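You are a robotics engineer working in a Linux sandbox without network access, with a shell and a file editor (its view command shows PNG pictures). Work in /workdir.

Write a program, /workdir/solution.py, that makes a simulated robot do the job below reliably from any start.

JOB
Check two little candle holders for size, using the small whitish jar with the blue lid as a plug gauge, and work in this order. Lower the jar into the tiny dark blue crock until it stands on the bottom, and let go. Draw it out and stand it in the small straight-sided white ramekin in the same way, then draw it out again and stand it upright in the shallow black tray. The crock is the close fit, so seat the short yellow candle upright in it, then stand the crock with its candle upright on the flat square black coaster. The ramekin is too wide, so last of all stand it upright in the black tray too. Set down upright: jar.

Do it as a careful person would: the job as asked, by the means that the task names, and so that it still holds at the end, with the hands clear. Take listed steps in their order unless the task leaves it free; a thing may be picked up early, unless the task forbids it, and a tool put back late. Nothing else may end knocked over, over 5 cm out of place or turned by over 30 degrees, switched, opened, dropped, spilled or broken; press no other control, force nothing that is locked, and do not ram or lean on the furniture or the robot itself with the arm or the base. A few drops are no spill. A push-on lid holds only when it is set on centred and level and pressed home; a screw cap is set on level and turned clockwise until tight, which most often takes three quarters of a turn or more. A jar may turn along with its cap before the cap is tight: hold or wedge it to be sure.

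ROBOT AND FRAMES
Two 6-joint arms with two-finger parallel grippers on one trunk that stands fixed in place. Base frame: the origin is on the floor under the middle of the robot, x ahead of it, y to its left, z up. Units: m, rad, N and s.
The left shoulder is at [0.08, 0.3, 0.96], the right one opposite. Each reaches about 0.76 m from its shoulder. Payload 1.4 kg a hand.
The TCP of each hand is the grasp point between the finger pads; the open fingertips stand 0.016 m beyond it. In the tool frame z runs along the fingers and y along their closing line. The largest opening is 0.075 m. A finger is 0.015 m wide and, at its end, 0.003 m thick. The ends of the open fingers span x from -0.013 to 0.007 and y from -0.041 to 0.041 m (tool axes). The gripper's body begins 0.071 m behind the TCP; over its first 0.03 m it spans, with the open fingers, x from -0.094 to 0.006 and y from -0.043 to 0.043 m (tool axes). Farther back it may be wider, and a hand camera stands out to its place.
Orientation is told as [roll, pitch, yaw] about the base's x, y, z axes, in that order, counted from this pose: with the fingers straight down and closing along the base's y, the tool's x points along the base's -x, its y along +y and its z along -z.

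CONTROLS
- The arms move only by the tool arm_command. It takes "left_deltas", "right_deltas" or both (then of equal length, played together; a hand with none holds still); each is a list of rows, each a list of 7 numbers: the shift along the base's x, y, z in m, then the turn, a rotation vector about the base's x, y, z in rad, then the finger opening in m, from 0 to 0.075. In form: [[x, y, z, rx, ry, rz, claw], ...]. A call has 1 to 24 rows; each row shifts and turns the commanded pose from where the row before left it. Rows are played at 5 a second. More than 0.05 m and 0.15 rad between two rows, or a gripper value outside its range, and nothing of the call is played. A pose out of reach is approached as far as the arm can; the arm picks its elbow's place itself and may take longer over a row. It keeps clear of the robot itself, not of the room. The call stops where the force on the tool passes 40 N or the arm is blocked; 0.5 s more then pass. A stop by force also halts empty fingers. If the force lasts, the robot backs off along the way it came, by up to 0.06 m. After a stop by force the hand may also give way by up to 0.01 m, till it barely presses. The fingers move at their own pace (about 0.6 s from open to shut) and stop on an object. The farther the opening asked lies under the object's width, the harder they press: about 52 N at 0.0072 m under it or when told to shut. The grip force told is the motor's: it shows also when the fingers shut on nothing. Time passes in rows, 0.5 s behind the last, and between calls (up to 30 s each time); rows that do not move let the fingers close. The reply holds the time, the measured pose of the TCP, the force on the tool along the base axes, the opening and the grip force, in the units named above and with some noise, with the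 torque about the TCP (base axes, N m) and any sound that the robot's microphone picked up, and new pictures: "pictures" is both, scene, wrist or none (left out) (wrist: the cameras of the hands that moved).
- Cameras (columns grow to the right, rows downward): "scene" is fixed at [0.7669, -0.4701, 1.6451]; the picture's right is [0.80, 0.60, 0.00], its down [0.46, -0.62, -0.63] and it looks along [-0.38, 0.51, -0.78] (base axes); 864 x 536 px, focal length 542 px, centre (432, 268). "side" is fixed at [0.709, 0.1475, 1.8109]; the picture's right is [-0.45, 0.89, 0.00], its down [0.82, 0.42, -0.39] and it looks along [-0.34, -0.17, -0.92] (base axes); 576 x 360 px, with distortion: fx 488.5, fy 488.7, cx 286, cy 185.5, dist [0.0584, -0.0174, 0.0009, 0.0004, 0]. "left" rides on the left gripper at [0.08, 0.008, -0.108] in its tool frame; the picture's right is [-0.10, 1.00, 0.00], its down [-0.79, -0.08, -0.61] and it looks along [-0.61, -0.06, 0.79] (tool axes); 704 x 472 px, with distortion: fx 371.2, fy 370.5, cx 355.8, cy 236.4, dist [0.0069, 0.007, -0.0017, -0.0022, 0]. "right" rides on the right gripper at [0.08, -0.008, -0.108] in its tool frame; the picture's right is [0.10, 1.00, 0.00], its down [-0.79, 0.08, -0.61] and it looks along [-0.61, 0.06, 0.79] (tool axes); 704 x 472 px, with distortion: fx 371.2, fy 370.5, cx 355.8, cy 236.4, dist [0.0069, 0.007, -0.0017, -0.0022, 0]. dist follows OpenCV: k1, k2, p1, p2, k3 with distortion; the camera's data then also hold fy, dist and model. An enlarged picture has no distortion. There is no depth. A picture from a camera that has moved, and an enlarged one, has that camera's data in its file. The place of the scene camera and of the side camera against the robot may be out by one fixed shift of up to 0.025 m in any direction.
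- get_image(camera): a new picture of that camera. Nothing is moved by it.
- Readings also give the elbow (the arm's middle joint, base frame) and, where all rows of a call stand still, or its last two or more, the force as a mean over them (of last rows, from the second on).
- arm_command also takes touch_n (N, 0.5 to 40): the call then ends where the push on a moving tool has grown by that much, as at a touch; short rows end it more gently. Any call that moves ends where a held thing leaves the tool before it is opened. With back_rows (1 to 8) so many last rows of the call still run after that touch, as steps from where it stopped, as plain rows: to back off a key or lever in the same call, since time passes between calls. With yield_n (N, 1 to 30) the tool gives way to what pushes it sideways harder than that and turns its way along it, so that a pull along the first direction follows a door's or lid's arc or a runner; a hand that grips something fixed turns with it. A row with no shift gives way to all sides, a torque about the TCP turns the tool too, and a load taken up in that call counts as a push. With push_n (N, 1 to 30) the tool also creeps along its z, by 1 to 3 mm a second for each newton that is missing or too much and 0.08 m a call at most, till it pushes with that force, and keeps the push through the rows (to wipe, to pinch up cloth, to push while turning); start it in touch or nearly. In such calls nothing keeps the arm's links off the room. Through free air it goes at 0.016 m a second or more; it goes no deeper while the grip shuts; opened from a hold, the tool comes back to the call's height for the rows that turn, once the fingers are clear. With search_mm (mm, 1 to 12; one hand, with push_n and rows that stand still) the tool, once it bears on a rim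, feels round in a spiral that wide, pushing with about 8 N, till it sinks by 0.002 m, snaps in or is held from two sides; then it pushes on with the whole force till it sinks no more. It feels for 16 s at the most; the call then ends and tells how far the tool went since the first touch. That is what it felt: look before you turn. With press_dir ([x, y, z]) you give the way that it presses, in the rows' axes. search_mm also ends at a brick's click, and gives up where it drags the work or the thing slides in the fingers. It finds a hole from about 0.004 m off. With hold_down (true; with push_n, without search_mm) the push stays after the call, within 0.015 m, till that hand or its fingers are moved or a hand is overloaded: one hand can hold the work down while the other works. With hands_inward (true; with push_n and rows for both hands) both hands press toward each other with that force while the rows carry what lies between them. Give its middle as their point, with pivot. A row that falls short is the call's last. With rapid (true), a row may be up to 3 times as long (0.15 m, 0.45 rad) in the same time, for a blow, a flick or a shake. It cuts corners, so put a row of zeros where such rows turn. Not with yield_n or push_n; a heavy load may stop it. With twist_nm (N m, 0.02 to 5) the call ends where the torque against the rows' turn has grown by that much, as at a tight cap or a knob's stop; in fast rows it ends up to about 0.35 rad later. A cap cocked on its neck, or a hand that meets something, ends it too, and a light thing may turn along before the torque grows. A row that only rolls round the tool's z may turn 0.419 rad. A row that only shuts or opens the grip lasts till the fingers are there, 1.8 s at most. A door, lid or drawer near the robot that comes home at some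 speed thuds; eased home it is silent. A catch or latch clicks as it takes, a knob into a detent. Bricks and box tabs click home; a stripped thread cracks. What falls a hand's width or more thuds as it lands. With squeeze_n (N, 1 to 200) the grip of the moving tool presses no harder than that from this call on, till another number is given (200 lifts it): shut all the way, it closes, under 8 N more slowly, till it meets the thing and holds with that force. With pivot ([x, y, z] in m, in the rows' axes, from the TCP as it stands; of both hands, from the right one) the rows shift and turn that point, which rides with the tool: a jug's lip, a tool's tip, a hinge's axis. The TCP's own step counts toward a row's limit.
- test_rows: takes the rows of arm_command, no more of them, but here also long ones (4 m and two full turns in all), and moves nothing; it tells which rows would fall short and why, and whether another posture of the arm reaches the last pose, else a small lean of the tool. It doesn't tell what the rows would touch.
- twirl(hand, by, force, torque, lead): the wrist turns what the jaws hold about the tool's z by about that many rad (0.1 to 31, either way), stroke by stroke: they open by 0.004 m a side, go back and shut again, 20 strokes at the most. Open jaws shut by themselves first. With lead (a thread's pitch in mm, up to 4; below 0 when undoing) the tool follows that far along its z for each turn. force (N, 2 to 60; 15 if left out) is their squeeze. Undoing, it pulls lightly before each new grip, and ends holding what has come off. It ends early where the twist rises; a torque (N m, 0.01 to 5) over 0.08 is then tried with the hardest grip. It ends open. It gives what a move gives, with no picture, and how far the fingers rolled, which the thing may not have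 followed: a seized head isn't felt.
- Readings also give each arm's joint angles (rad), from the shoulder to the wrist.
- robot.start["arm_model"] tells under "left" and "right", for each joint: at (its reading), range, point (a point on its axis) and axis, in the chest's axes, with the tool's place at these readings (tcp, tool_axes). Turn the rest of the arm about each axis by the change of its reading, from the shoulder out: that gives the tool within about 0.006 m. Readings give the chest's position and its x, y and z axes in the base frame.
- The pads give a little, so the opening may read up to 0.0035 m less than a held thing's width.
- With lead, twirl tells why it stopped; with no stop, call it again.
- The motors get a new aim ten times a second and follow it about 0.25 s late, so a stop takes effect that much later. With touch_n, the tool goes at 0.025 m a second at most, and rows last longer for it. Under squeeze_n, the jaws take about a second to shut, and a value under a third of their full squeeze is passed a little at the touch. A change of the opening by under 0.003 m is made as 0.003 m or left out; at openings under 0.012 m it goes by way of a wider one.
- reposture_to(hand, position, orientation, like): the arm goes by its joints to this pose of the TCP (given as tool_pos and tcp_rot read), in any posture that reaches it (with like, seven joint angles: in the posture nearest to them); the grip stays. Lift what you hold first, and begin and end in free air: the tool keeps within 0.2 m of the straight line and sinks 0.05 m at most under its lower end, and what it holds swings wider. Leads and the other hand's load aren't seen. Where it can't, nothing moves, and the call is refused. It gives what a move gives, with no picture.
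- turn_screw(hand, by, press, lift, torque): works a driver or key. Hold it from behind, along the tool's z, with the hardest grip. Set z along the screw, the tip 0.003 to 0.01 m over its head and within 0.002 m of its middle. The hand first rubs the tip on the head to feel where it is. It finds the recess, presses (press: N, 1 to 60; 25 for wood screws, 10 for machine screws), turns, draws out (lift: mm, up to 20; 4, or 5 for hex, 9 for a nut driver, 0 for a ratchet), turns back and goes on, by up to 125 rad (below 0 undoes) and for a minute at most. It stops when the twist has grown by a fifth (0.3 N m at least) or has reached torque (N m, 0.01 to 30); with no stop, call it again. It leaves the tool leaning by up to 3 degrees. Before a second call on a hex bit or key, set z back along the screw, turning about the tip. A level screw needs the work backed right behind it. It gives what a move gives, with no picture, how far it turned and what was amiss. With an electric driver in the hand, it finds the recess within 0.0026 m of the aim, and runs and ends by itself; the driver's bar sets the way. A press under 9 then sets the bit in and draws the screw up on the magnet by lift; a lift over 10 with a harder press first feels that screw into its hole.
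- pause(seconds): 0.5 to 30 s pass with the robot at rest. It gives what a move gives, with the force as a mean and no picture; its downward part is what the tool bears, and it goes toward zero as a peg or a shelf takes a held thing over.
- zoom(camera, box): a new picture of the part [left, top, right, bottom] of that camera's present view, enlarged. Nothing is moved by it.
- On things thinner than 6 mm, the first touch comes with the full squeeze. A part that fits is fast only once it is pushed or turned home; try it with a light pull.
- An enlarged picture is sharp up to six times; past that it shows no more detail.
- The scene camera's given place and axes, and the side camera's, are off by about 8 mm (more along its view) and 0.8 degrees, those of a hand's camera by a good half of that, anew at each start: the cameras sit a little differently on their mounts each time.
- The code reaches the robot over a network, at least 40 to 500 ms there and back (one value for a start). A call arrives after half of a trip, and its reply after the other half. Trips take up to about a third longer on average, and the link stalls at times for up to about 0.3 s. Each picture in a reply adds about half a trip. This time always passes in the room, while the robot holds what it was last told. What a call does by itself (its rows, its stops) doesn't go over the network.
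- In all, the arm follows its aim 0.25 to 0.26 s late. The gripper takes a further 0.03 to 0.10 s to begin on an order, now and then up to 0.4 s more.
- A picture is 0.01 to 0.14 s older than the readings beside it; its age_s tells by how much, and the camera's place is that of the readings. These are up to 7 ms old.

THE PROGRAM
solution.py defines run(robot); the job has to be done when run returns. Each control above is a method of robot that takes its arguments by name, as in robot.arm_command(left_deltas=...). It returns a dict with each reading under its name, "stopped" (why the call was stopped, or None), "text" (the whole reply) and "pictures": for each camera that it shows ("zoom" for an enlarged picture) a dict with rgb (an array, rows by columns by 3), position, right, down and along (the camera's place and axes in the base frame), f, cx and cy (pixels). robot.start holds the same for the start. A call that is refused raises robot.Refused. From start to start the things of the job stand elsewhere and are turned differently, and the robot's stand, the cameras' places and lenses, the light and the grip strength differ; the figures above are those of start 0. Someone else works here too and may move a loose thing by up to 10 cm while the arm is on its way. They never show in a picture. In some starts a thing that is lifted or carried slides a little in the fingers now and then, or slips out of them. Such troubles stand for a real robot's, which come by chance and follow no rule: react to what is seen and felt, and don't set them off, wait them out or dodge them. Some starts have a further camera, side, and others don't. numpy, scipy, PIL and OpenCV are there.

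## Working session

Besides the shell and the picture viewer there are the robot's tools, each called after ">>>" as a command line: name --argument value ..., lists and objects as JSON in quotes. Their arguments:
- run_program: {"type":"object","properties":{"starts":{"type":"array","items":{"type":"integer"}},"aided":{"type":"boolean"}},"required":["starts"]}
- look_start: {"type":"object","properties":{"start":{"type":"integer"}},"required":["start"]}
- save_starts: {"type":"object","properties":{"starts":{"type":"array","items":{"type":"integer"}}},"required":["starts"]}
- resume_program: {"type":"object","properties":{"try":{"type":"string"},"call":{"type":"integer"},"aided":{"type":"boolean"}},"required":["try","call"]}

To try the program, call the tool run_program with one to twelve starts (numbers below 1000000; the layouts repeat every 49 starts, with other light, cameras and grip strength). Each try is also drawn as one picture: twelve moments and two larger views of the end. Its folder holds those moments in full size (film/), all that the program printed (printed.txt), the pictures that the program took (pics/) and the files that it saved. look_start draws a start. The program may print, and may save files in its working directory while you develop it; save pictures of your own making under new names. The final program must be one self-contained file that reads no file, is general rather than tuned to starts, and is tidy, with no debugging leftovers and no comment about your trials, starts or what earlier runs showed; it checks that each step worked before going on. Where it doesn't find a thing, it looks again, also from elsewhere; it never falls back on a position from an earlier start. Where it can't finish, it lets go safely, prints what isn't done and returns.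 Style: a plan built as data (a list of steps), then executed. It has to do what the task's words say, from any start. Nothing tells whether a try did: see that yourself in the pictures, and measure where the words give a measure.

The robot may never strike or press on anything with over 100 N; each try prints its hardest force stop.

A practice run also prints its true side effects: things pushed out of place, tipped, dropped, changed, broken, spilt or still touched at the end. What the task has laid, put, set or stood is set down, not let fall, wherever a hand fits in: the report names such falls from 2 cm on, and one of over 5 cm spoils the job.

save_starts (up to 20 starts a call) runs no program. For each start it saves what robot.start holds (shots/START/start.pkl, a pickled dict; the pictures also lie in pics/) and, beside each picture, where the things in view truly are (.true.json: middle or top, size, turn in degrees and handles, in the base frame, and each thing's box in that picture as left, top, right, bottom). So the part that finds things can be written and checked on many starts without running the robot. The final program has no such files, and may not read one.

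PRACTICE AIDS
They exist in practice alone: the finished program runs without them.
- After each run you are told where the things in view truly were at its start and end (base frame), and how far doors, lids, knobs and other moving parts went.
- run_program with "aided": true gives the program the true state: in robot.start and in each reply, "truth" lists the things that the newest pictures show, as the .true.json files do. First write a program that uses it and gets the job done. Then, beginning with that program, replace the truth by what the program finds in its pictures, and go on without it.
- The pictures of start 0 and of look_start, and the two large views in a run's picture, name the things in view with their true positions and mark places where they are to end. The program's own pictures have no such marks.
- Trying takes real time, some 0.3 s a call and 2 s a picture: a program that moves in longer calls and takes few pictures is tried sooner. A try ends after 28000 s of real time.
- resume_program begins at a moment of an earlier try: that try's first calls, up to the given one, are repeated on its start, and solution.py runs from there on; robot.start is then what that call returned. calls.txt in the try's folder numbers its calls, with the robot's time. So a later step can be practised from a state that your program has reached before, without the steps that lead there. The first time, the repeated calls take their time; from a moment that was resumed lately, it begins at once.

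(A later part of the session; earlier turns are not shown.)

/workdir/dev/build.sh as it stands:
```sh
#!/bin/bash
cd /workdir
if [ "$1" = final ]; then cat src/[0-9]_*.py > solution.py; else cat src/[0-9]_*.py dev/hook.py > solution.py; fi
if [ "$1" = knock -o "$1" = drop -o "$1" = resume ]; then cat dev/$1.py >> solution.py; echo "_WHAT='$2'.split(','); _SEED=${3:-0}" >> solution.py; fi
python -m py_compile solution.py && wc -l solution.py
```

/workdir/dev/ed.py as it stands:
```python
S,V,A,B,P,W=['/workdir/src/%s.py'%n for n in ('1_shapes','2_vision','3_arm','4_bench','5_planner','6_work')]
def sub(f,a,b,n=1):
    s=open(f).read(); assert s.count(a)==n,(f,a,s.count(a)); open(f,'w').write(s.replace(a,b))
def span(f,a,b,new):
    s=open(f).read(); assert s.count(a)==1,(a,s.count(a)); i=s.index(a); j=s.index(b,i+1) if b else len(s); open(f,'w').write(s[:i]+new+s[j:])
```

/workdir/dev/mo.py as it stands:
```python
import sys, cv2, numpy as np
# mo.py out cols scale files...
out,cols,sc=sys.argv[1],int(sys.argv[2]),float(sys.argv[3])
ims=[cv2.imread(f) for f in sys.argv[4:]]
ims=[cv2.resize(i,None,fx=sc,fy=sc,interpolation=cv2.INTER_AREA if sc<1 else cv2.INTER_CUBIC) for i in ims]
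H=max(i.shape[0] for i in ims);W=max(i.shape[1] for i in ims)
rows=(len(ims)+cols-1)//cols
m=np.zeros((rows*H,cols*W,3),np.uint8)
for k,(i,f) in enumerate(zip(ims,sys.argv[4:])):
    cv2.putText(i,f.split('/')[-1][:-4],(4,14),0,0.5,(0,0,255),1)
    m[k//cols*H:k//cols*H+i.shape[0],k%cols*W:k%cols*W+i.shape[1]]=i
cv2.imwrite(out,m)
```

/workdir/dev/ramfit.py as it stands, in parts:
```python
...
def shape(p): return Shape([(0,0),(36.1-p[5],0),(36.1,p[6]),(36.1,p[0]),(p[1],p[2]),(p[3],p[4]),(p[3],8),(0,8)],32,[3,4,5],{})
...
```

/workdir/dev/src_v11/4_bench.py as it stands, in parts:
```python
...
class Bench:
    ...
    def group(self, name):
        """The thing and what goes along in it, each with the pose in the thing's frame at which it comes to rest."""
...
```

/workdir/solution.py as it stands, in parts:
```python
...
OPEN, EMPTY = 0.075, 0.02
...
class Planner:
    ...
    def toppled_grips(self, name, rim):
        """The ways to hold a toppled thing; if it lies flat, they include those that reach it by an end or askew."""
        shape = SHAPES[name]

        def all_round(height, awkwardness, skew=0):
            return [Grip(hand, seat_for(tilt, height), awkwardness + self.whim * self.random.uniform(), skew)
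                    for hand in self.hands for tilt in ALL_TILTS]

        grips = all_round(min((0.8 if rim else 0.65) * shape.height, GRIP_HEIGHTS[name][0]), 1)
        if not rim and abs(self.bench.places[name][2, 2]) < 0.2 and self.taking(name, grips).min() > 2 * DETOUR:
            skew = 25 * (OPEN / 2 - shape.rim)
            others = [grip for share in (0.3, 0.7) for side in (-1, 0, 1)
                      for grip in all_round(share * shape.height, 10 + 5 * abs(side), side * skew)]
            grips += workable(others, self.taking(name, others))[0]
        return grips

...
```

```bash
cd /workdir; grep -v '^  c' runs/044_start127/dbg.txt | cut -c1-200 | head -32; cd runs/044_start127/looks; python /workdir/dev/mo.py /tmp/d.png 3 0.6 003.jpg 004.jpg 005.jpg 006.jpg 007.jpg 008.jpg
```

```text
W1 c0 unseen [] moved [] maperr 
HUNT c5 jar 0.93 [596 187 901] [0.09 1.00 -0.01] true [584 189 901] 90
W2 c5 unseen [] moved ['jar[-42 32]'] maperr ram[8 -4] cro[15 -5] can[12 -6] tra[11 -3] coa[13 -4] jar[12 -2] jar axis[0.09 1.00 -0.01] truetilt 90
MOVE left jar > None [525 75 880] tilt -50 effort 21.3  skew 0.41 h 52
W3 c8 unseen ['candle'] moved [] maperr ram[8 -4] cro[15 -5] can[12 -6] tra[11 -3] coa[13 -4] jar[12 -2] jar axis[0.09 1.00 -0.01] truetilt 90
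L1 c9 l None: ram 0.93/0.7 cro 0.88/1.0 can 0.95/0.8 tra 0.95/0.2 coa 1.00/1.0 jar 0.98/1.0 | jump[8.5 -3.3 4.5][1.3 -1.5 -1.3] 1.9s 
MOVE left jar > None [575 275 880] tilt 70 effort 26.0 LYING skew 0.00 h 48
W4 c14 unseen [] moved [] maperr ram[11 -3] cro[13 -4] can[12 -5] tra[10 -3] coa[12 -5] jar[11 -3] jar axis[0.09 1.00 -0.00] truetilt 90
L2 c15 r None: ram 0.90/1.0 cro 0.29/0.3 can 0.91/1.0 tra 0.00/0.1 coa 0.92/0.5 jar 0.87/1.0 | jump[9.6 -15.4 -6.6][-1.2 3.3 -0.3] 1.8s 
MOVE left jar > None [500 0 880] tilt -50 effort 21.0  skew 0.41 h 52
HUNT c22 jar 0.39 [551 156 917] [-0.00 0.00 1.00] true [584 189 901] 90
W5 c22 unseen ['ramekin', 'jar'] moved [] maperr ram[11 -4] cro[13 -4] can[11 -5] tra[10 -3] coa[12 -5] jar[10 -3] jar axis[0.10 0.99 -0.01] truetilt 90
L3 c23 l jar: ram 0.96/0.9 cro 0.73/1.0 can 0.00/0.0 coa 1.00/0.8 jar 0.84/1.0 | jump[0.3 0.8 -1.9][-0.1 -0.5 -0.0] z20.7 lean89.7 0.4s 
L4 c29 l jar: ram 0.94/0.7 cro 0.69/0.9 can 0.00/0.0 coa 1.00/0.7 jar 0.78/1.0 | jump[-0.2 0.6 -0.1][-0.1 -0.0 0.2] z21.0 lean89.5 0.4s 
L5 c35 l jar: ram 0.88/0.6 cro 0.79/0.8 can 0.00/0.0 coa 0.00/0.2 jar 0.76/1.0 | jump[-0.7 0.3 1.3][0.1 -0.1 0.1] z20.7 lean89.0 0.4s 
W6 c44 unseen ['candle'] moved [] maperr ram[11 -3] cro[13 -6] can[11 -5] tra[10 -3] coa[12 -6]
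L6 c45 l None: jar 0.68/0.7 cro 0.07/0.2 can 0.84/0.3 coa 0.91/0.5 | jump[1.3 -3.2 -2.3][-0.1 0.4 0.0] slip[-2.9 2.6 4.5] lean3.5 0.7s 
L7 c51 l None: jar 0.67/0.8 can 0.92/0.6 coa 0.93/0.5 | jump[-0.5 -0.6 1.0][0.4 0.3 -0.0] slip[1.2 -0.3 -3.3] lean0.9 0.7s 
L8 c56 l None: jar 0.70/0.7 can 0.88/0.8 coa 0.92/0.5 | jump[-1.1 -0.2 -0.4][-0.1 0.2 -0.1] slip[0.0 0.1 0.9] lean2.4 0.6s 
L9 c64 l jar: can 0.91/0.9 coa 0.95/0.8 jar 0.82/1.0 | jump[-0.5 0.4 -0.8][-0.6 -0.2 -0.2] z0.9 lean0.7 0.3s 
HUNT c68 jar 0.91 [497 -1 918] [-0.01 0.01 1.00] true [486 4 917] 0
W7 c68 unseen [] moved ['jar[-1 -1]'] maperr ram[11 -3] cro[13 -6] can[12 -5] tra[10 -3] coa[13 -6] jar[12 -6] jar axis[0.00 0.00 1.00] truetilt 0
MOVE left jar > crock [0 0 0] tilt 60 effort 2.3  skew 0.00 h 63
W8 c71 unseen [] moved [] maperr ram[11 -3] cro[13 -6] can[12 -5] tra[10 -3] coa[13 -6] jar[12 -6] jar axis[0.00 0.00 1.00] truetilt 0
L10 c72 l jar: ram 0.90/0.5 cro 0.86/1.0 can 0.96/1.0 coa 1.00/0.5 jar 0.88/0.9 | jump[-2.8 -1.6 1.3][0.1 -0.2 -0.1] z0.4 lean0.5 0.4s 
L11 c75 l jar: cro 0.77/1.0 can 0.88/1.0 coa 1.00/0.5 jar 0.82/0.9 | jump[-0.3 -1.2 0.1][-0.1 -0.1 -0.0] z0.3 lean0.9 0.3s 
L12 c78 l jar: cro 0.82/1.0 can 0.92/1.0 coa 1.00/0.4 jar 0.83/1.0 | jump[-0.7 -0.8 0.0][-0.1 -0.0 -0.0] z-0.4 lean0.3 0.3s 
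W9 c89 unseen ['crock', 'candle', 'coaster'] moved [] maperr ram[11 -4] cro[15 -4] can[11 -4] tra[10 -3] coa[12 -4]
L13 c90 l crock: jar 0.89/0.8 cro 1.00/0.2 coa 0.00/0.0 | jump[0.7 0.5 1.3][-0.1 -0.1 0.1] slip[0.8 0.3 0.7] lean2.5 rel[-33.4 73.4 105.5] true[-31 73 105] 0.3s 
L14 c93 l crock: jar 0.88/0.8 cro 0.94/0.3 coa 0.94/0.2 | jump[1.8 0.3 -0.0][0.0 0.1 -0.0] slip[0.2 0.1 -0.2] lean0.3 rel[-12.1 35.6 81.9] true[-13 36 82] 0.4s 
L15 c96 l crock: jar 0.90/0.7 cro 0.97/0.2 coa 0.96/0.2 | jump[0.0 0.0 0.1][-0.1 0.0 -0.1] slip[0.0 -0.0 -0.1] lean0.2 rel[-0.5 -0.0 71.4] true[-2 1 72] 0.2s 
L16 c100 l crock: jar 0.87/0.5 cro 0.93/0.5 coa 0.96/0.3 | jump[-0.3 0.1 0.8][-0.2 0.0 0.0] slip[0.1 0.1 -0.2] lean0.3 rel[0.3 -0.8 54.3] true[-1 0 55] 0.3s 
```

View /tmp/d.png

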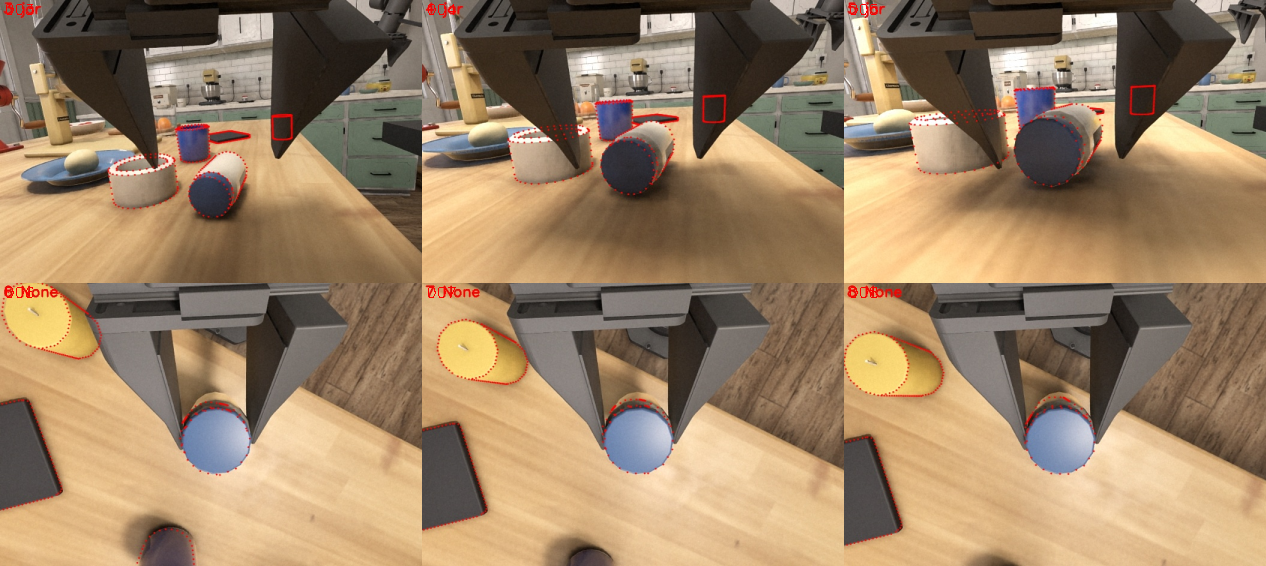

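```bash
cd /workdir; python - <<'E'
import sys; sys.path.insert(0,'/workdir/dev')
from ed import *
sub(P,"skew = 25 * (OPEN / 2 - shape.rim)","skew = (OPEN / 2 - shape.rim) / 0.04")
E
cp -r src dev/src_v12; dev/build.sh final; awk 'length>120' solution.py; grep -n -i -E "truth|pickle|open\(|dbg|debug|trial|print" solution.py; python -m pyflakes solution.py 2>&1 | head; md5sum solution.py
```

```text
1786 solution.py
1766:                print(f'Setback: {trouble}.')
1786:        print(f'Not done: standing the {step.thing} in or on the {step.onto}.')
python3.13: No module named pyflakes
b6ba69dfe218bcb0bca28ce6505f2e5b  solution.py
```

>>> run_program --starts '[136]'

```text
start 136: the program ran to its end; ended at 568 s after 346 calls; force stops 0; side effects: none; picture: runs/045_start136/film.png
truly, at the start (base frame, m): miniature jar middle [0.544, 0.056, 0.917], turned 25.0 degrees; blue pot top [0.721, -0.145, 0.886], turned 146.0 degrees; ramekin top [0.63, 0.042, 0.888], turned -103.0 degrees; black drip tray middle [0.548, 0.202, 0.892], turned 156.0 degrees; votive candle middle [0.518, -0.144, 0.905], turned 46.0 degrees; miniature blue crock middle [0.721, -0.145, 0.908], turned 146.0 degrees; slate coaster middle [0.562, -0.249, 0.884], turned 96.0 degrees; ramekin middle [0.63, 0.042, 0.897], turned -103.0 degrees; canning table middle drawer middle [0.656, 0.4, 0.743], slid to 0.0 (shut 0.0, open 0.36); canning table right drawer middle [0.656, -0.193, 0.743], slid to 0.0 (shut 0.0, open 0.36); juice glass middle [0.81, -0.3, 0.925], turned -90.0 degrees; half-frozen pork cube middle [0.787, 0.453, 0.898], turned 150.0 degrees; half-frozen pork cube middle [0.81, 0.414, 0.898], turned -90.0 degrees; pork dish middle [0.81, 0.44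, 0.895], turned -90.0 degrees
truly, at the end (base frame, m): miniature jar middle [0.599, 0.193, 0.921], turned 31.0 degrees; blue pot top [0.568, -0.248, 0.894], turned 139.0 degrees; ramekin top [0.516, 0.22, 0.892], turned -93.0 degrees; black drip tray middle [0.548, 0.202, 0.892], turned 156.0 degrees; votive candle middle [0.569, -0.249, 0.919], turned 26.0 degrees; miniature blue crock middle [0.568, -0.248, 0.916], turned 139.0 degrees; slate coaster middle [0.562, -0.249, 0.884], turned 96.0 degrees; ramekin middle [0.516, 0.22, 0.901], turned -93.0 degrees
truly, parts that move: canning table middle drawer slides from 0 (shut) to 360 (open) mm: 0 at the start, 0 to 0 on the way, 0 at the end; canning table right drawer slides from 0 (shut) to 360 (open) mm: 0 at the start, 0 to 0 on the way, 0 at the end; citrus press lever turns from 0 (shut) to 85 (open) degrees: 0 at the start, 0 to 0 on the way, 0 at the end
Setback: the jar has slipped out of the fingers.
Setback: the jar has been moved.
Setback: the jar has slipped out of the fingers.
Setback: the tray is not where it should be.
```

```bash
cd /workdir; md5sum solution.py
```

```text
b6ba69dfe218bcb0bca28ce6505f2e5b  solution.py
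```

>>> run_program --starts '[40,41,42,43,44,45,46,47,48]'

```text
start 40: the program ran to its end; ended at 622 s after 380 calls; force stops 0; side effects: none; picture: runs/046_start40/film.png
truly, at the start (base frame, m): miniature jar middle [0.595, 0.039, 0.917], turned 76.0 degrees; blue pot top [0.681, -0.012, 0.886], turned -104.0 degrees; ramekin top [0.66, 0.12, 0.888], turned 90.0 degrees; black drip tray middle [0.577, 0.313, 0.892], turned -77.0 degrees; votive candle middle [0.502, 0.063, 0.905], turned 157.0 degrees; miniature blue crock middle [0.681, -0.012, 0.908], turned -104.0 degrees; slate coaster middle [0.67, -0.137, 0.884], turned 152.0 degrees; ramekin middle [0.66, 0.12, 0.897], turned 90.0 degrees; canning table middle drawer middle [0.656, 0.45, 0.743], slid to 0.0 (shut 0.0, open 0.36); canning table right drawer middle [0.656, -0.143, 0.743], slid to 0.0 (shut 0.0, open 0.36); juice glass middle [0.81, -0.25, 0.925], turned -90.0 degrees; half-frozen pork cube middle [0.787, 0.503, 0.898], turned 150.0 degrees; half-frozen pork cube middle [0.81, 0.464, 0.898], turned -90.0 degrees
truly, at the end (base frame, m): miniature jar middle [0.577, 0.38, 0.921], turned 106.0 degrees; blue pot top [0.673, -0.137, 0.894], turned -114.0 degrees; ramekin top [0.609, 0.27, 0.892], turned 92.0 degrees; black drip tray middle [0.577, 0.313, 0.892], turned -77.0 degrees; votive candle middle [0.674, -0.138, 0.919], turned 103.0 degrees; miniature blue crock middle [0.673, -0.137, 0.916], turned -114.0 degrees; slate coaster middle [0.67, -0.137, 0.884], turned 152.0 degrees; ramekin middle [0.609, 0.27, 0.901], turned 92.0 degrees
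truly, parts that move: canning table middle drawer slides from 0 (shut) to 360 (open) mm: 0 at the start, 0 to 0 on the way, 0 at the end; canning table right drawer slides from 0 (shut) to 360 (open) mm: 0 at the start, 0 to 0 on the way, 0 at the end; citrus press lever turns from 0 (shut) to 85 (open) degrees: 0 at the start, 0 to 0 on the way, 0 at the end

start 41: the program ran to its end; ended at 724 s after 196 calls; force stops 0; side effects: miniature jar was dropped, not set down; picture: runs/046_start41/film.png
truly, at the start (base frame, m): miniature jar middle [0.49, -0.049, 0.917], turned 24.0 degrees; blue pot top [0.615, -0.081, 0.886], turned -19.0 degrees; ramekin top [0.571, 0.004, 0.888], turned 2.0 degrees; black drip tray middle [0.56, 0.264, 0.892], turned 129.0 degrees; votive candle middle [0.459, -0.299, 0.905], turned 141.0 degrees; miniature blue crock middle [0.615, -0.081, 0.908], turned -19.0 degrees; slate coaster middle [0.475, -0.19, 0.884], turned -68.0 degrees; ramekin middle [0.571, 0.004, 0.897], turned 2.0 degrees; canning table middle drawer middle [0.606, 0.35, 0.743], slid to 0.0 (shut 0.0, open 0.36); canning table right drawer middle [0.606, -0.243, 0.743], slid to 0.0 (shut 0.0, open 0.36); half-frozen pork cube middle [0.737, 0.403, 0.898], turned 150.0 degrees
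truly, at the end (base frame, m): miniature jar middle [0.705, 0.089, 0.901], turned -2.0 degrees; blue pot top [0.617, -0.08, 0.886], turned -18.0 degrees; ramekin top [0.571, 0.007, 0.888], turned 2.0 degrees; black drip tray middle [0.56, 0.27, 0.892], turned 129.0 degrees; votive candle middle [0.459, -0.299, 0.905], turned 141.0 degrees; miniature blue crock middle [0.617, -0.08, 0.908], turned -18.0 degrees; slate coaster middle [0.475, -0.19, 0.884], turned -68.0 degrees; ramekin middle [0.571, 0.007, 0.897], turned 2.0 degrees
truly, parts that move: canning table middle drawer slides from 0 (shut) to 360 (open) mm: 0 at the start, 0 to 0 on the way, 0 at the end; canning table right drawer slides from 0 (shut) to 360 (open) mm: 0 at the start, 0 to 0 on the way, 0 at the end; citrus press lever turns from 0 (shut) to 85 (open) degrees: 0 at the start, 0 to 0 on the way, 0 at the end
Setback: the jar has slipped out of the fingers.
Setback: no hand can move the jar.
Setback: no hand can move the jar.
Setback: no hand can move the jar.
Setback: no hand can move the jar.
Setback: no hand can move the jar.
Setback: no hand can move the jar.
Setback: no hand can move the jar.
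Setback: no hand can move the jar.
Setback: no hand can move the jar.
Setback: no hand can move the jar.
Setback: no hand can move the jar.
Setback: no hand can move the jar.
Not done: standing the jar in or on the tray.
Not done: standing the candle in or on the crock.
Not done: standing the crock in or on the coaster.
Not done: standing the ramekin in or on the tray.

start 42: the program ran to its end; ended at 405 s after 265 calls; force stops 0; side effects: none; picture: runs/046_start42/film.png
truly, at the start (base frame, m): miniature jar middle [0.424, 0.161, 0.917], turned 119.0 degrees; blue pot top [0.608, -0.085, 0.886], turned 105.0 degrees; ramekin top [0.626, 0.158, 0.888], turned 160.0 degrees; black drip tray middle [0.493, 0.374, 0.892], turned -110.0 degrees; votive candle middle [0.421, -0.01, 0.905], turned -60.0 degrees; miniature blue crock middle [0.608, -0.085, 0.908], turned 105.0 degrees; slate coaster middle [0.504, -0.14, 0.884], turned 99.0 degrees; ramekin middle [0.626, 0.158, 0.897], turned 160.0 degrees; canning table middle drawer middle [0.606, 0.5, 0.743], slid to 0.0 (shut 0.0, open 0.36); canning table right drawer middle [0.606, -0.093, 0.743], slid to 0.0 (shut 0.0, open 0.36)
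truly, at the end (base frame, m): miniature jar middle [0.529, 0.415, 0.921], turned 138.0 degrees; blue pot top [0.507, -0.138, 0.894], turned 105.0 degrees; ramekin top [0.495, 0.328, 0.892], turned 175.0 degrees; black drip tray middle [0.493, 0.374, 0.892], turned -110.0 degrees; votive candle middle [0.505, -0.139, 0.919], turned -79.0 degrees; miniature blue crock middle [0.507, -0.138, 0.916], turned 105.0 degrees; slate coaster middle [0.504, -0.14, 0.884], turned 99.0 degrees; ramekin middle [0.495, 0.328, 0.901], turned 175.0 degrees
truly, parts that move: canning table middle drawer slides from 0 (shut) to 360 (open) mm: 0 at the start, 0 to 0 on the way, 0 at the end; canning table right drawer slides from 0 (shut) to 360 (open) mm: 0 at the start, 0 to 0 on the way, 0 at the end; citrus press lever turns from 0 (shut) to 85 (open) degrees: 0 at the start, 0 to 0 on the way, 0 at the end; tortilla press lever turns from 0 (shut) to 100 (open) degrees: -0 at the start, -0 to -0 on the way, -0 at the end

start 43: the program ran to its end; ended at 398 s after 259 calls; force stops 0; side effects: none; picture: runs/046_start43/film.png
truly, at the start (base frame, m): miniature jar middle [0.474, 0.002, 0.917], turned -20.0 degrees; blue pot top [0.647, -0.172, 0.886], turned 36.0 degrees; ramekin top [0.593, 0.03, 0.888], turned 152.0 degrees; black drip tray middle [0.584, 0.243, 0.892], turned -162.0 degrees; votive candle middle [0.494, -0.158, 0.905], turned -129.0 degrees; miniature blue crock middle [0.647, -0.172, 0.908], turned 36.0 degrees; slate coaster middle [0.528, -0.313, 0.884], turned -131.0 degrees; ramekin middle [0.593, 0.03, 0.897], turned 152.0 degrees; canning table middle drawer middle [0.656, 0.4, 0.743], slid to 0.0 (shut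 0.0, open 0.36); canning table right drawer middle [0.656, -0.193, 0.743], slid to 0.0 (shut 0.0, open 0.36); juice glass middle [0.81, -0.3, 0.925], turned -90.0 degrees; pork dish middle [0.81, 0.44, 0.895], turned -90.0 degrees
truly, at the end (base frame, m): miniature jar middle [0.651, 0.275, 0.921], turned 0.0 degrees; blue pot top [0.536, -0.313, 0.894], turned 27.0 degrees; ramekin top [0.545, 0.229, 0.892], turned 172.0 degrees; black drip tray middle [0.584, 0.243, 0.892], turned -162.0 degrees; votive candle middle [0.537, -0.313, 0.919], turned -149.0 degrees; miniature blue crock middle [0.536, -0.313, 0.916], turned 27.0 degrees; slate coaster middle [0.528, -0.313, 0.884], turned -131.0 degrees; ramekin middle [0.545, 0.229, 0.901], turned 172.0 degrees
truly, parts that move: canning table middle drawer slides from 0 (shut) to 360 (open) mm: 0 at the start, 0 to 0 on the way, 0 at the end; canning table right drawer slides from 0 (shut) to 360 (open) mm: 0 at the start, 0 to 0 on the way, 0 at the end; citrus press lever turns from 0 (shut) to 85 (open) degrees: 0 at the start, 0 to 0 on the way, 0 at the end

start 44: the program ran to its end; ended at 331 s after 237 calls; force stops 0; side effects: none; picture: runs/046_start44/film.png
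truly, at the start (base frame, m): miniature jar middle [0.522, 0.113, 0.917], turned -161.0 degrees; blue pot top [0.627, -0.023, 0.886], turned 58.0 degrees; ramekin top [0.608, 0.094, 0.888], turned -172.0 degrees; black drip tray middle [0.512, 0.355, 0.892], turned 76.0 degrees; votive candle middle [0.492, 0.008, 0.905], turned 179.0 degrees; miniature blue crock middle [0.627, -0.023, 0.908], turned 58.0 degrees; slate coaster middle [0.641, -0.292, 0.884], turned -95.0 degrees; ramekin middle [0.608, 0.094, 0.897], turned -172.0 degrees; canning table middle drawer middle [0.606, 0.45, 0.743], slid to 0.0 (shut 0.0, open 0.36); canning table right drawer middle [0.606, -0.143, 0.743], slid to 0.0 (shut 0.0, open 0.36)
truly, at the end (base frame, m): miniature jar middle [0.519, 0.289, 0.921], turned -142.0 degrees; blue pot top [0.648, -0.292, 0.894], turned 25.0 degrees; ramekin top [0.533, 0.401, 0.892], turned -142.0 degrees; black drip tray middle [0.512, 0.355, 0.892], turned 75.0 degrees; votive candle middle [0.647, -0.292, 0.919], turned 139.0 degrees; miniature blue crock middle [0.648, -0.292, 0.916], turned 25.0 degrees; slate coaster middle [0.641, -0.292, 0.884], turned -95.0 degrees; ramekin middle [0.533, 0.401, 0.901], turned -142.0 degrees
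truly, parts that move: canning table middle drawer slides from 0 (shut) to 360 (open) mm: 0 at the start, 0 to 0 on the way, 0 at the end; canning table right drawer slides from 0 (shut) to 360 (open) mm: 0 at the start, 0 to 0 on the way, 0 at the end; citrus press lever turns from 0 (shut) to 85 (open) degrees: 0 at the start, 0 to 0 on the way, 0 at the end; tortilla press lever turns from 0 (shut) to 100 (open) degrees: -0 at the start, -0 to -0 on the way, -0 at the end

start 45: the program ran to its end; ended at 375 s after 264 calls; force stops 0; side effects: none; picture: runs/046_start45/film.png
truly, at the start (base frame, m): miniature jar middle [0.465, 0.079, 0.917], turned -16.0 degrees; blue pot top [0.689, -0.107, 0.886], turned 172.0 degrees; ramekin top [0.491, 0.175, 0.888], turned -147.0 degrees; black drip tray middle [0.523, 0.324, 0.892], turned -178.0 degrees; votive candle middle [0.516, -0.087, 0.905], turned 14.0 degrees; miniature blue crock middle [0.689, -0.107, 0.908], turned 172.0 degrees; slate coaster middle [0.52, -0.255, 0.884], turned 34.0 degrees; ramekin middle [0.491, 0.175, 0.897], turned -147.0 degrees; canning table middle drawer middle [0.606, 0.45, 0.743], slid to 0.0 (shut 0.0, open 0.36); canning table right drawer middle [0.606, -0.143, 0.743], slid to 0.0 (shut 0.0, open 0.36)
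truly, at the end (base frame, m): miniature jar middle [0.574, 0.313, 0.921], turned 12.0 degrees; blue pot top [0.524, -0.255, 0.894], turned 163.0 degrees; ramekin top [0.481, 0.323, 0.892], turned -124.0 degrees; black drip tray middle [0.523, 0.324, 0.892], turned -178.0 degrees; votive candle middle [0.524, -0.255, 0.919], turned -8.0 degrees; miniature blue crock middle [0.524, -0.255, 0.916], turned 163.0 degrees; slate coaster middle [0.52, -0.255, 0.884], turned 34.0 degrees; ramekin middle [0.481, 0.323, 0.901], turned -124.0 degrees
truly, parts that move: canning table middle drawer slides from 0 (shut) to 360 (open) mm: 0 at the start, 0 to 0 on the way, 0 at the end; canning table right drawer slides from 0 (shut) to 360 (open) mm: 0 at the start, 0 to 0 on the way, 0 at the end; citrus press lever turns from 0 (shut) to 85 (open) degrees: 0 at the start, 0 to 0 on the way, 0 at the end

start 46: the program ran to its end; ended at 424 s after 252 calls; force stops 0; side effects: none; picture: runs/046_start46/film.png
truly, at the start (base frame, m): miniature jar middle [0.468, -0.04, 0.917], turned -108.0 degrees; blue pot top [0.56, -0.045, 0.886], turned 132.0 degrees; ramekin top [0.596, 0.071, 0.888], turned 39.0 degrees; black drip tray middle [0.51, 0.258, 0.892], turned -29.0 degrees; votive candle middle [0.416, -0.125, 0.905], turned -91.0 degrees; miniature blue crock middle [0.56, -0.045, 0.908], turned 132.0 degrees; slate coaster middle [0.508, -0.169, 0.884], turned 104.0 degrees; ramekin middle [0.596, 0.071, 0.897], turned 39.0 degrees; canning table middle drawer middle [0.606, 0.45, 0.743], slid to 0.0 (shut 0.0, open 0.36); canning table right drawer middle [0.606, -0.143, 0.743], slid to 0.0 (shut 0.0, open 0.36)
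truly, at the end (base frame, m): miniature jar middle [0.572, 0.212, 0.921], turned -78.0 degrees; blue pot top [0.51, -0.169, 0.894], turned 124.0 degrees; ramekin top [0.476, 0.28, 0.892], turned 64.0 degrees; black drip tray middle [0.51, 0.258, 0.892], turned -29.0 degrees; votive candle middle [0.512, -0.169, 0.919], turned -103.0 degrees; miniature blue crock middle [0.51, -0.169, 0.916], turned 124.0 degrees; slate coaster middle [0.508, -0.169, 0.884], turned 104.0 degrees; ramekin middle [0.476, 0.28, 0.901], turned 64.0 degrees
truly, parts that move: canning table middle drawer slides from 0 (shut) to 360 (open) mm: 0 at the start, 0 to 0 on the way, 0 at the end; canning table right drawer slides from 0 (shut) to 360 (open) mm: 0 at the start, 0 to 0 on the way, 0 at the end; citrus press lever turns from 0 (shut) to 85 (open) degrees: 0 at the start, 0 to 0 on the way, 0 at the end; tortilla press lever turns from 0 (shut) to 100 (open) degrees: -0 at the start, -0 to -0 on the way, -0 at the end

start 47: the program ran to its end; ended at 533 s after 289 calls; force stops 0; side effects: none; picture: runs/046_start47/film.png
truly, at the start (base frame, m): miniature jar middle [0.429, 0.04, 0.917], turned 120.0 degrees; blue pot top [0.603, -0.009, 0.886], turned 160.0 degrees; ramekin top [0.542, 0.193, 0.888], turned 125.0 degrees; black drip tray middle [0.584, 0.402, 0.892], turned -109.0 degrees; votive candle middle [0.508, -0.036, 0.905], turned -163.0 degrees; miniature blue crock middle [0.603, -0.009, 0.908], turned 160.0 degrees; slate coaster middle [0.601, -0.159, 0.884], turned 105.0 degrees; ramekin middle [0.542, 0.193, 0.897], turned 125.0 degrees; canning table middle drawer middle [0.606, 0.45, 0.743], slid to 0.0 (shut 0.0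, open 0.36); canning table right drawer middle [0.606, -0.143, 0.743], slid to 0.0 (shut 0.0, open 0.36)
truly, at the end (base frame, m): miniature jar middle [0.576, 0.338, 0.921], turned 168.0 degrees; blue pot top [0.608, -0.158, 0.894], turned 142.0 degrees; ramekin top [0.603, 0.447, 0.892], turned 135.0 degrees; black drip tray middle [0.584, 0.402, 0.892], turned -109.0 degrees; votive candle middle [0.61, -0.159, 0.919], turned -178.0 degrees; miniature blue crock middle [0.608, -0.158, 0.916], turned 142.0 degrees; slate coaster middle [0.601, -0.159, 0.884], turned 105.0 degrees; ramekin middle [0.603, 0.447, 0.901], turned 135.0 degrees
truly, parts that move: canning table middle drawer slides from 0 (shut) to 360 (open) mm: 0 at the start, 0 to 0 on the way, 0 at the end; canning table right drawer slides from 0 (shut) to 360 (open) mm: 0 at the start, 0 to 0 on the way, 0 at the end; citrus press lever turns from 0 (shut) to 85 (open) degrees: 0 at the start, 0 to 0 on the way, 0 at the end
Setback: the jar has been moved.
Setback: the candle has slipped out of the fingers.

start 48: the program ran to its end; ended at 478 s after 308 calls; force stops 0; side effects: none; picture: runs/046_start48/film.png
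truly, at the start (base frame, m): miniature jar middle [0.535, 0.067, 0.917], turned 85.0 degrees; blue pot top [0.617, 0.046, 0.886], turned 72.0 degrees; ramekin top [0.482, 0.15, 0.888], turned 98.0 degrees; black drip tray middle [0.468, 0.331, 0.892], turned 78.0 degrees; votive candle middle [0.527, 0.002, 0.905], turned 47.0 degrees; miniature blue crock middle [0.617, 0.046, 0.908], turned 72.0 degrees; slate coaster middle [0.627, -0.1, 0.884], turned -72.0 degrees; ramekin middle [0.482, 0.15, 0.897], turned 98.0 degrees; canning table middle drawer middle [0.606, 0.5, 0.743], slid to 0.0 (shut 0.0, open 0.36); canning table right drawer middle [0.606, -0.093, 0.743], slid to 0.0 (shut 0.0, open 0.36)
truly, at the end (base frame, m): miniature jar middle [0.469, 0.264, 0.921], turned 105.0 degrees; blue pot top [0.628, -0.102, 0.894], turned 66.0 degrees; ramekin top [0.471, 0.379, 0.892], turned 116.0 degrees; black drip tray middle [0.468, 0.331, 0.892], turned 78.0 degrees; votive candle middle [0.629, -0.102, 0.919], turned 72.0 degrees; miniature blue crock middle [0.628, -0.102, 0.916], turned 66.0 degrees; slate coaster middle [0.627, -0.1, 0.884], turned -72.0 degrees; ramekin middle [0.471, 0.379, 0.901], turned 116.0 degrees
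truly, parts that move: canning table middle drawer slides from 0 (shut) to 360 (open) mm: 0 at the start, 0 to 0 on the way, 0 at the end; canning table right drawer slides from 0 (shut) to 360 (open) mm: 0 at the start, 0 to 0 on the way, 0 at the end; citrus press lever turns from 0 (shut) to 85 (open) degrees: 0 at the start, 0 to 0 on the way, 0 at the end
Setback: the jar has slipped out of the fingers.
Setback: the crock is not where it should be.
```

```bash
cd /workdir; cp solution.py dev/final_v12.py; ls runs/046_start41 runs/046_start41/pics | head -70; grep -n -E "zoom" runs/046_start41/calls.txt | head -3
```

```text
runs/046_start41:
calls.txt
film
film.png
pics
printed.txt
solution.py

runs/046_start41/pics:
000_left.json
000_left.png
000_right.json
000_right.png
000_scene.json
000_scene.png
000_side.json
000_side.png
004_scene.json
004_scene.png
005_scene.json
005_scene.png
009_scene.json
009_scene.png
010_right.json
010_right.png
013_scene.json
013_scene.png
014_right.json
014_right.png
017_right.json
017_right.png
021_right.json
021_right.png
036_scene.json
036_scene.png
037_right.json
037_right.png
040_right.json
040_right.png
045_right.json
045_right.png
050_right.json
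050_right.png
062_right.json
062_right.png
065_scene.json
065_scene.png
066_right.json
066_right.png
069_right.json
069_right.png
076_right.json
076_right.png
095_scene.json
095_scene.png
096_right.json
096_right.png
099_right.json
099_right.png
103_right.json
103_right.png
108_right.json
108_right.png
118_right.json
118_right.png
125_scene.json
125_scene.png
126_left.json
126_left.png
129_scene.json
130:130 225.8 s zoom
132:132 247.8 s zoom
134:134 267.4 s zoom
```

View /workdir/runs/046_start41/film.png

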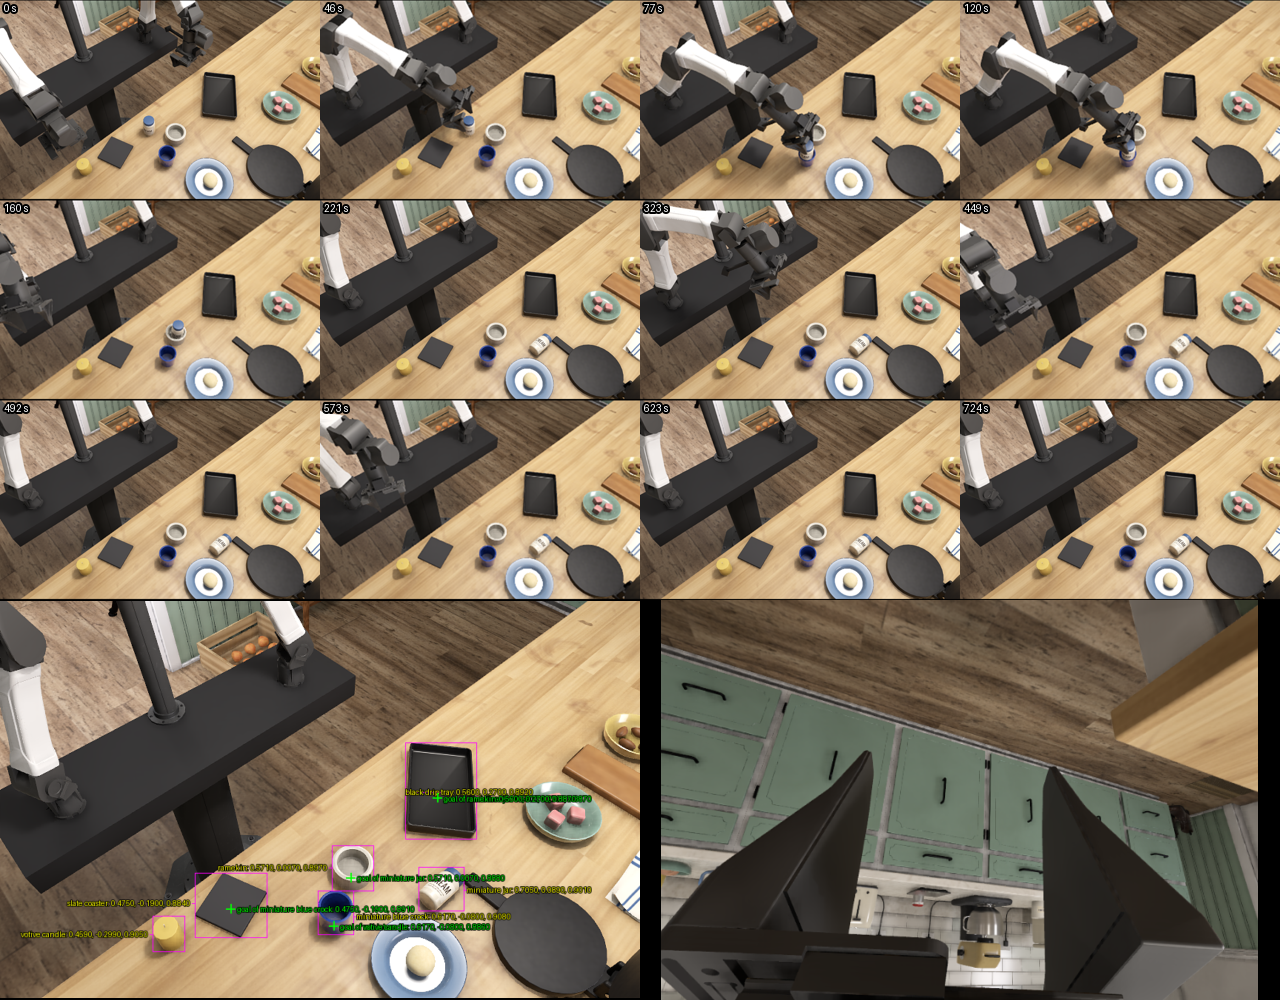

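```bash
cd /workdir; cat > dev/falls.py <<'E'
import glob,re
seen=set()
for d in sorted(glob.glob('/workdir/runs/*/dbg.txt')):
    L=open(d).read().split('\n')
    for i,l in enumerate(L):
        if l.startswith('SETBACK') and 'slipped' in l:
            name=l.split()[3]; art=any(x.startswith('DROP') for x in L[max(0,i-6):i])
            nxt=[k for k in range(i+1,len(L)) if L[k].startswith('MOVE')]; 
            h=[x for x in L[i:(nxt[0] if nxt else None)] if x.startswith('HUNT') and ' '+name+' ' in x]
            if not h: continue
            m=re.search(r'true \[(.*?)\] (\S+)',h[0]); 
            if not m or len(m.group(1).split())<3: continue
            print('ART' if art else 'NAT',d.split('/')[-2],name,m.group(1),m.group(2))
E
python dev/falls.py > /tmp/falls.txt; grep -c NAT /tmp/falls.txt; grep -c ART /tmp/falls.txt; awk '$7>10' /tmp/falls.txt | sort -k4 -n | awk '{printf "%s %s %s %s,%s,%s t%s | ", $1,$2,$3,$4,$5,$6,$7} NR%3==0{print ""}'; sed -n 124,130p runs/046_start41/calls.txt; sed -n 130,150p runs/046_start41/calls.txt | tr '\n' ';'
```

```text
9
71
ART 029_start51 jar 428,-47,901 t90 | ART 029_start58 jar 436,94,901 t90 | ART 029_start54 jar 474,-169,901 t90 | 
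ART 029_start56 jar 487,48,917 t180 | ART 031_start70 jar 491,58,901 t90 | ART 031_start69 jar 501,67,901 t90 | 
ART 029_start55 jar 507,-112,920 t37 | ART 031_start63 jar 515,-54,901 t90 | ART 029_start53 jar 523,231,905 t90 | 
ART 029_start57 jar 527,20,901 t90 | ART 028_start30 jar 533,-80,901 t90 | ART 029_start59 jar 543,15,901 t90 | 
ART 033_start77 crock 546,-90,906 t88 | ART 029_start50 jar 548,-135,901 t90 | ART 032_start66 crock 555,-202,907 t88 | 
ART 031_start62 crock 576,5,906 t88 | ART 031_start68 jar 580,56,901 t90 | NAT 043_start127 jar 584,189,901 t90 | 
ART 033_start62 crock 585,0,907 t88 | ART 033_start66 crock 587,-225,914 t44 | NAT 043_start124 crock 595,-84,912 t19 | 
ART 031_start73 jar 606,-1,901 t90 | ART 029_start60 jar 607,-53,901 t90 | ART 031_start66 crock 607,-205,907 t89 | 
NAT 037_start99 crock 609,-130,907 t88 | NAT 039_start116 jar 614,80,929 t34 | NAT 037_start99 crock 626,-118,907 t89 | 
ART 029_start61 jar 635,-190,901 t90 | 124 207.3 s arm_command
125 209.3 s arm_command
126 211.4 s arm_command
127 217.2 s arm_command
128 221.2 s arm_command
129 221.4 s get_image
130 225.8 s zoom
130 225.8 s zoom;131 243.9 s get_image;132 247.8 s zoom;133 263.7 s get_image;134 267.4 s zoom;135 287.9 s arm_command;136 291.0 s arm_command;137 291.3 s get_image;138 291.9 s get_image;139 311.3 s arm_command;140 313.3 s arm_command;141 319.2 s arm_command;142 322.3 s arm_command;143 322.6 s get_image;144 323.1 s get_image;145 342.3 s arm_command;146 346.2 s arm_command;147 346.4 s get_image;148 350.2 s zoom;149 368.0 s get_image;150 372.0 s zoom;
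```

View /workdir/runs/046_start48/film.png

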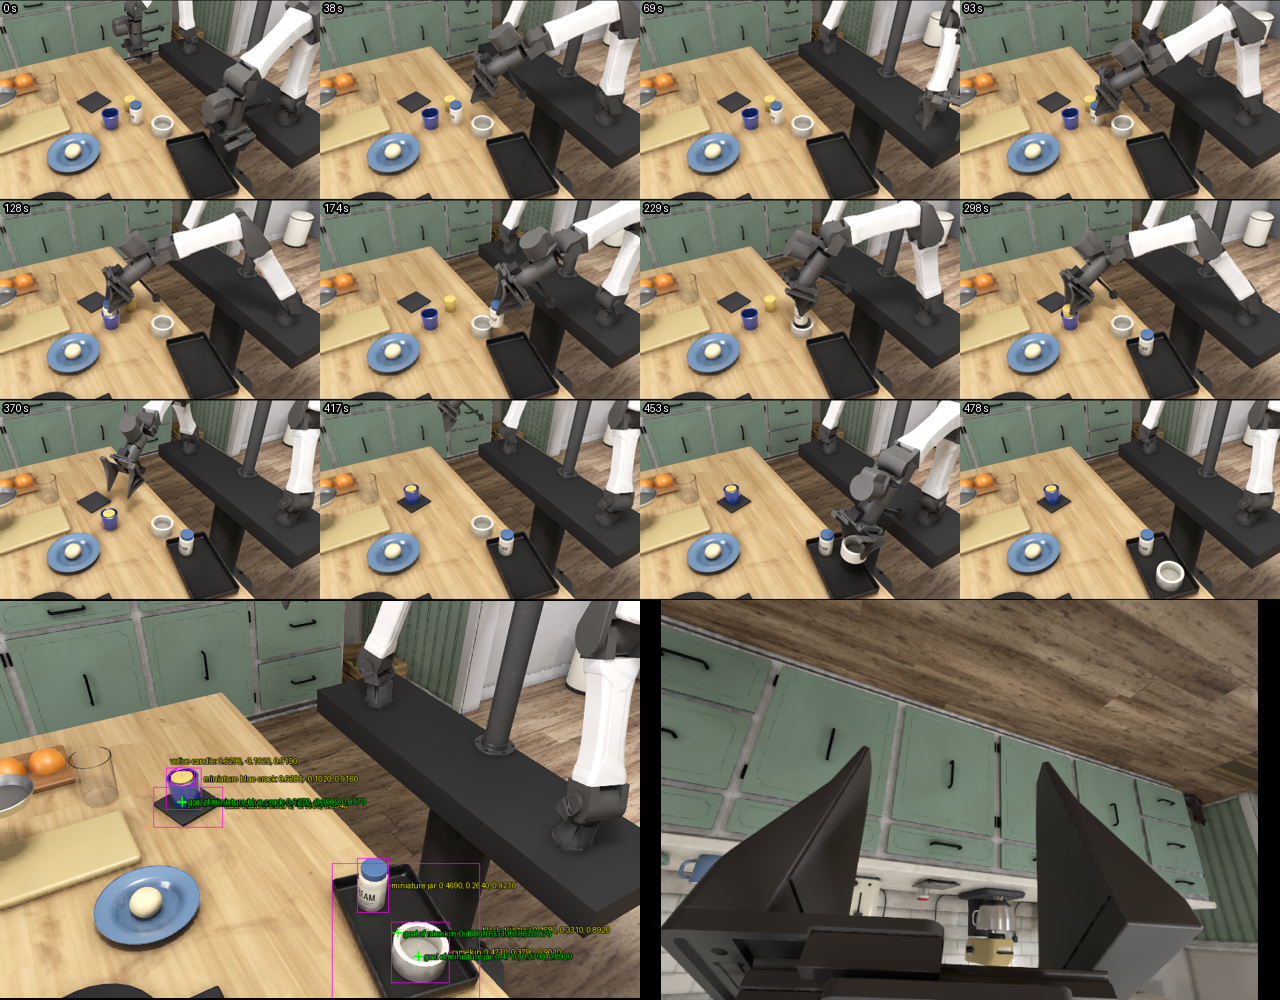

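View /workdir/runs/045_start136/film.png

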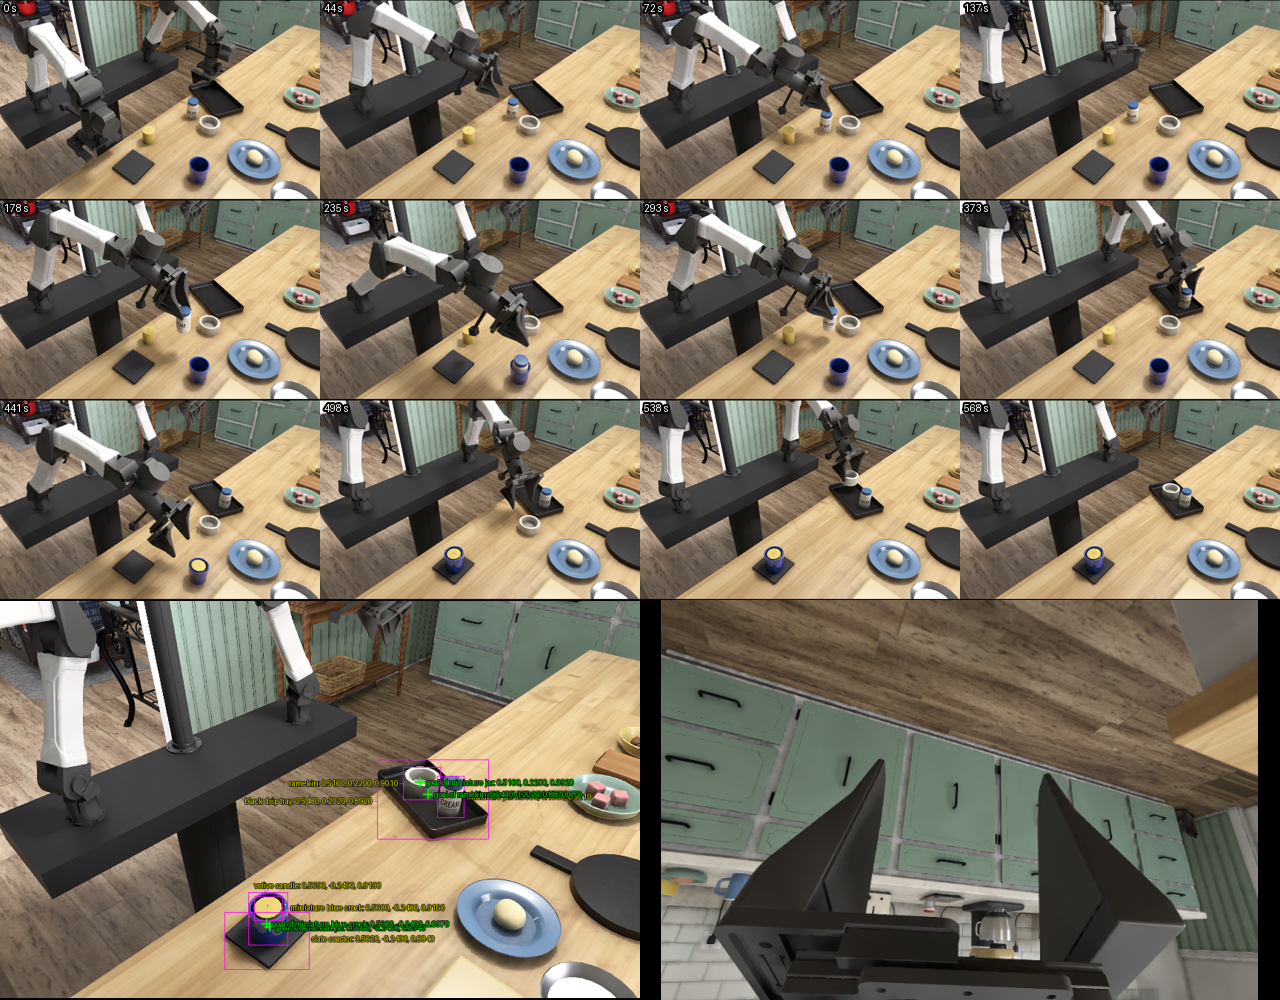

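```bash
cd /workdir; dev/build.sh drop jar,jar,candle,crock 7
```

```text
1904 solution.py
```

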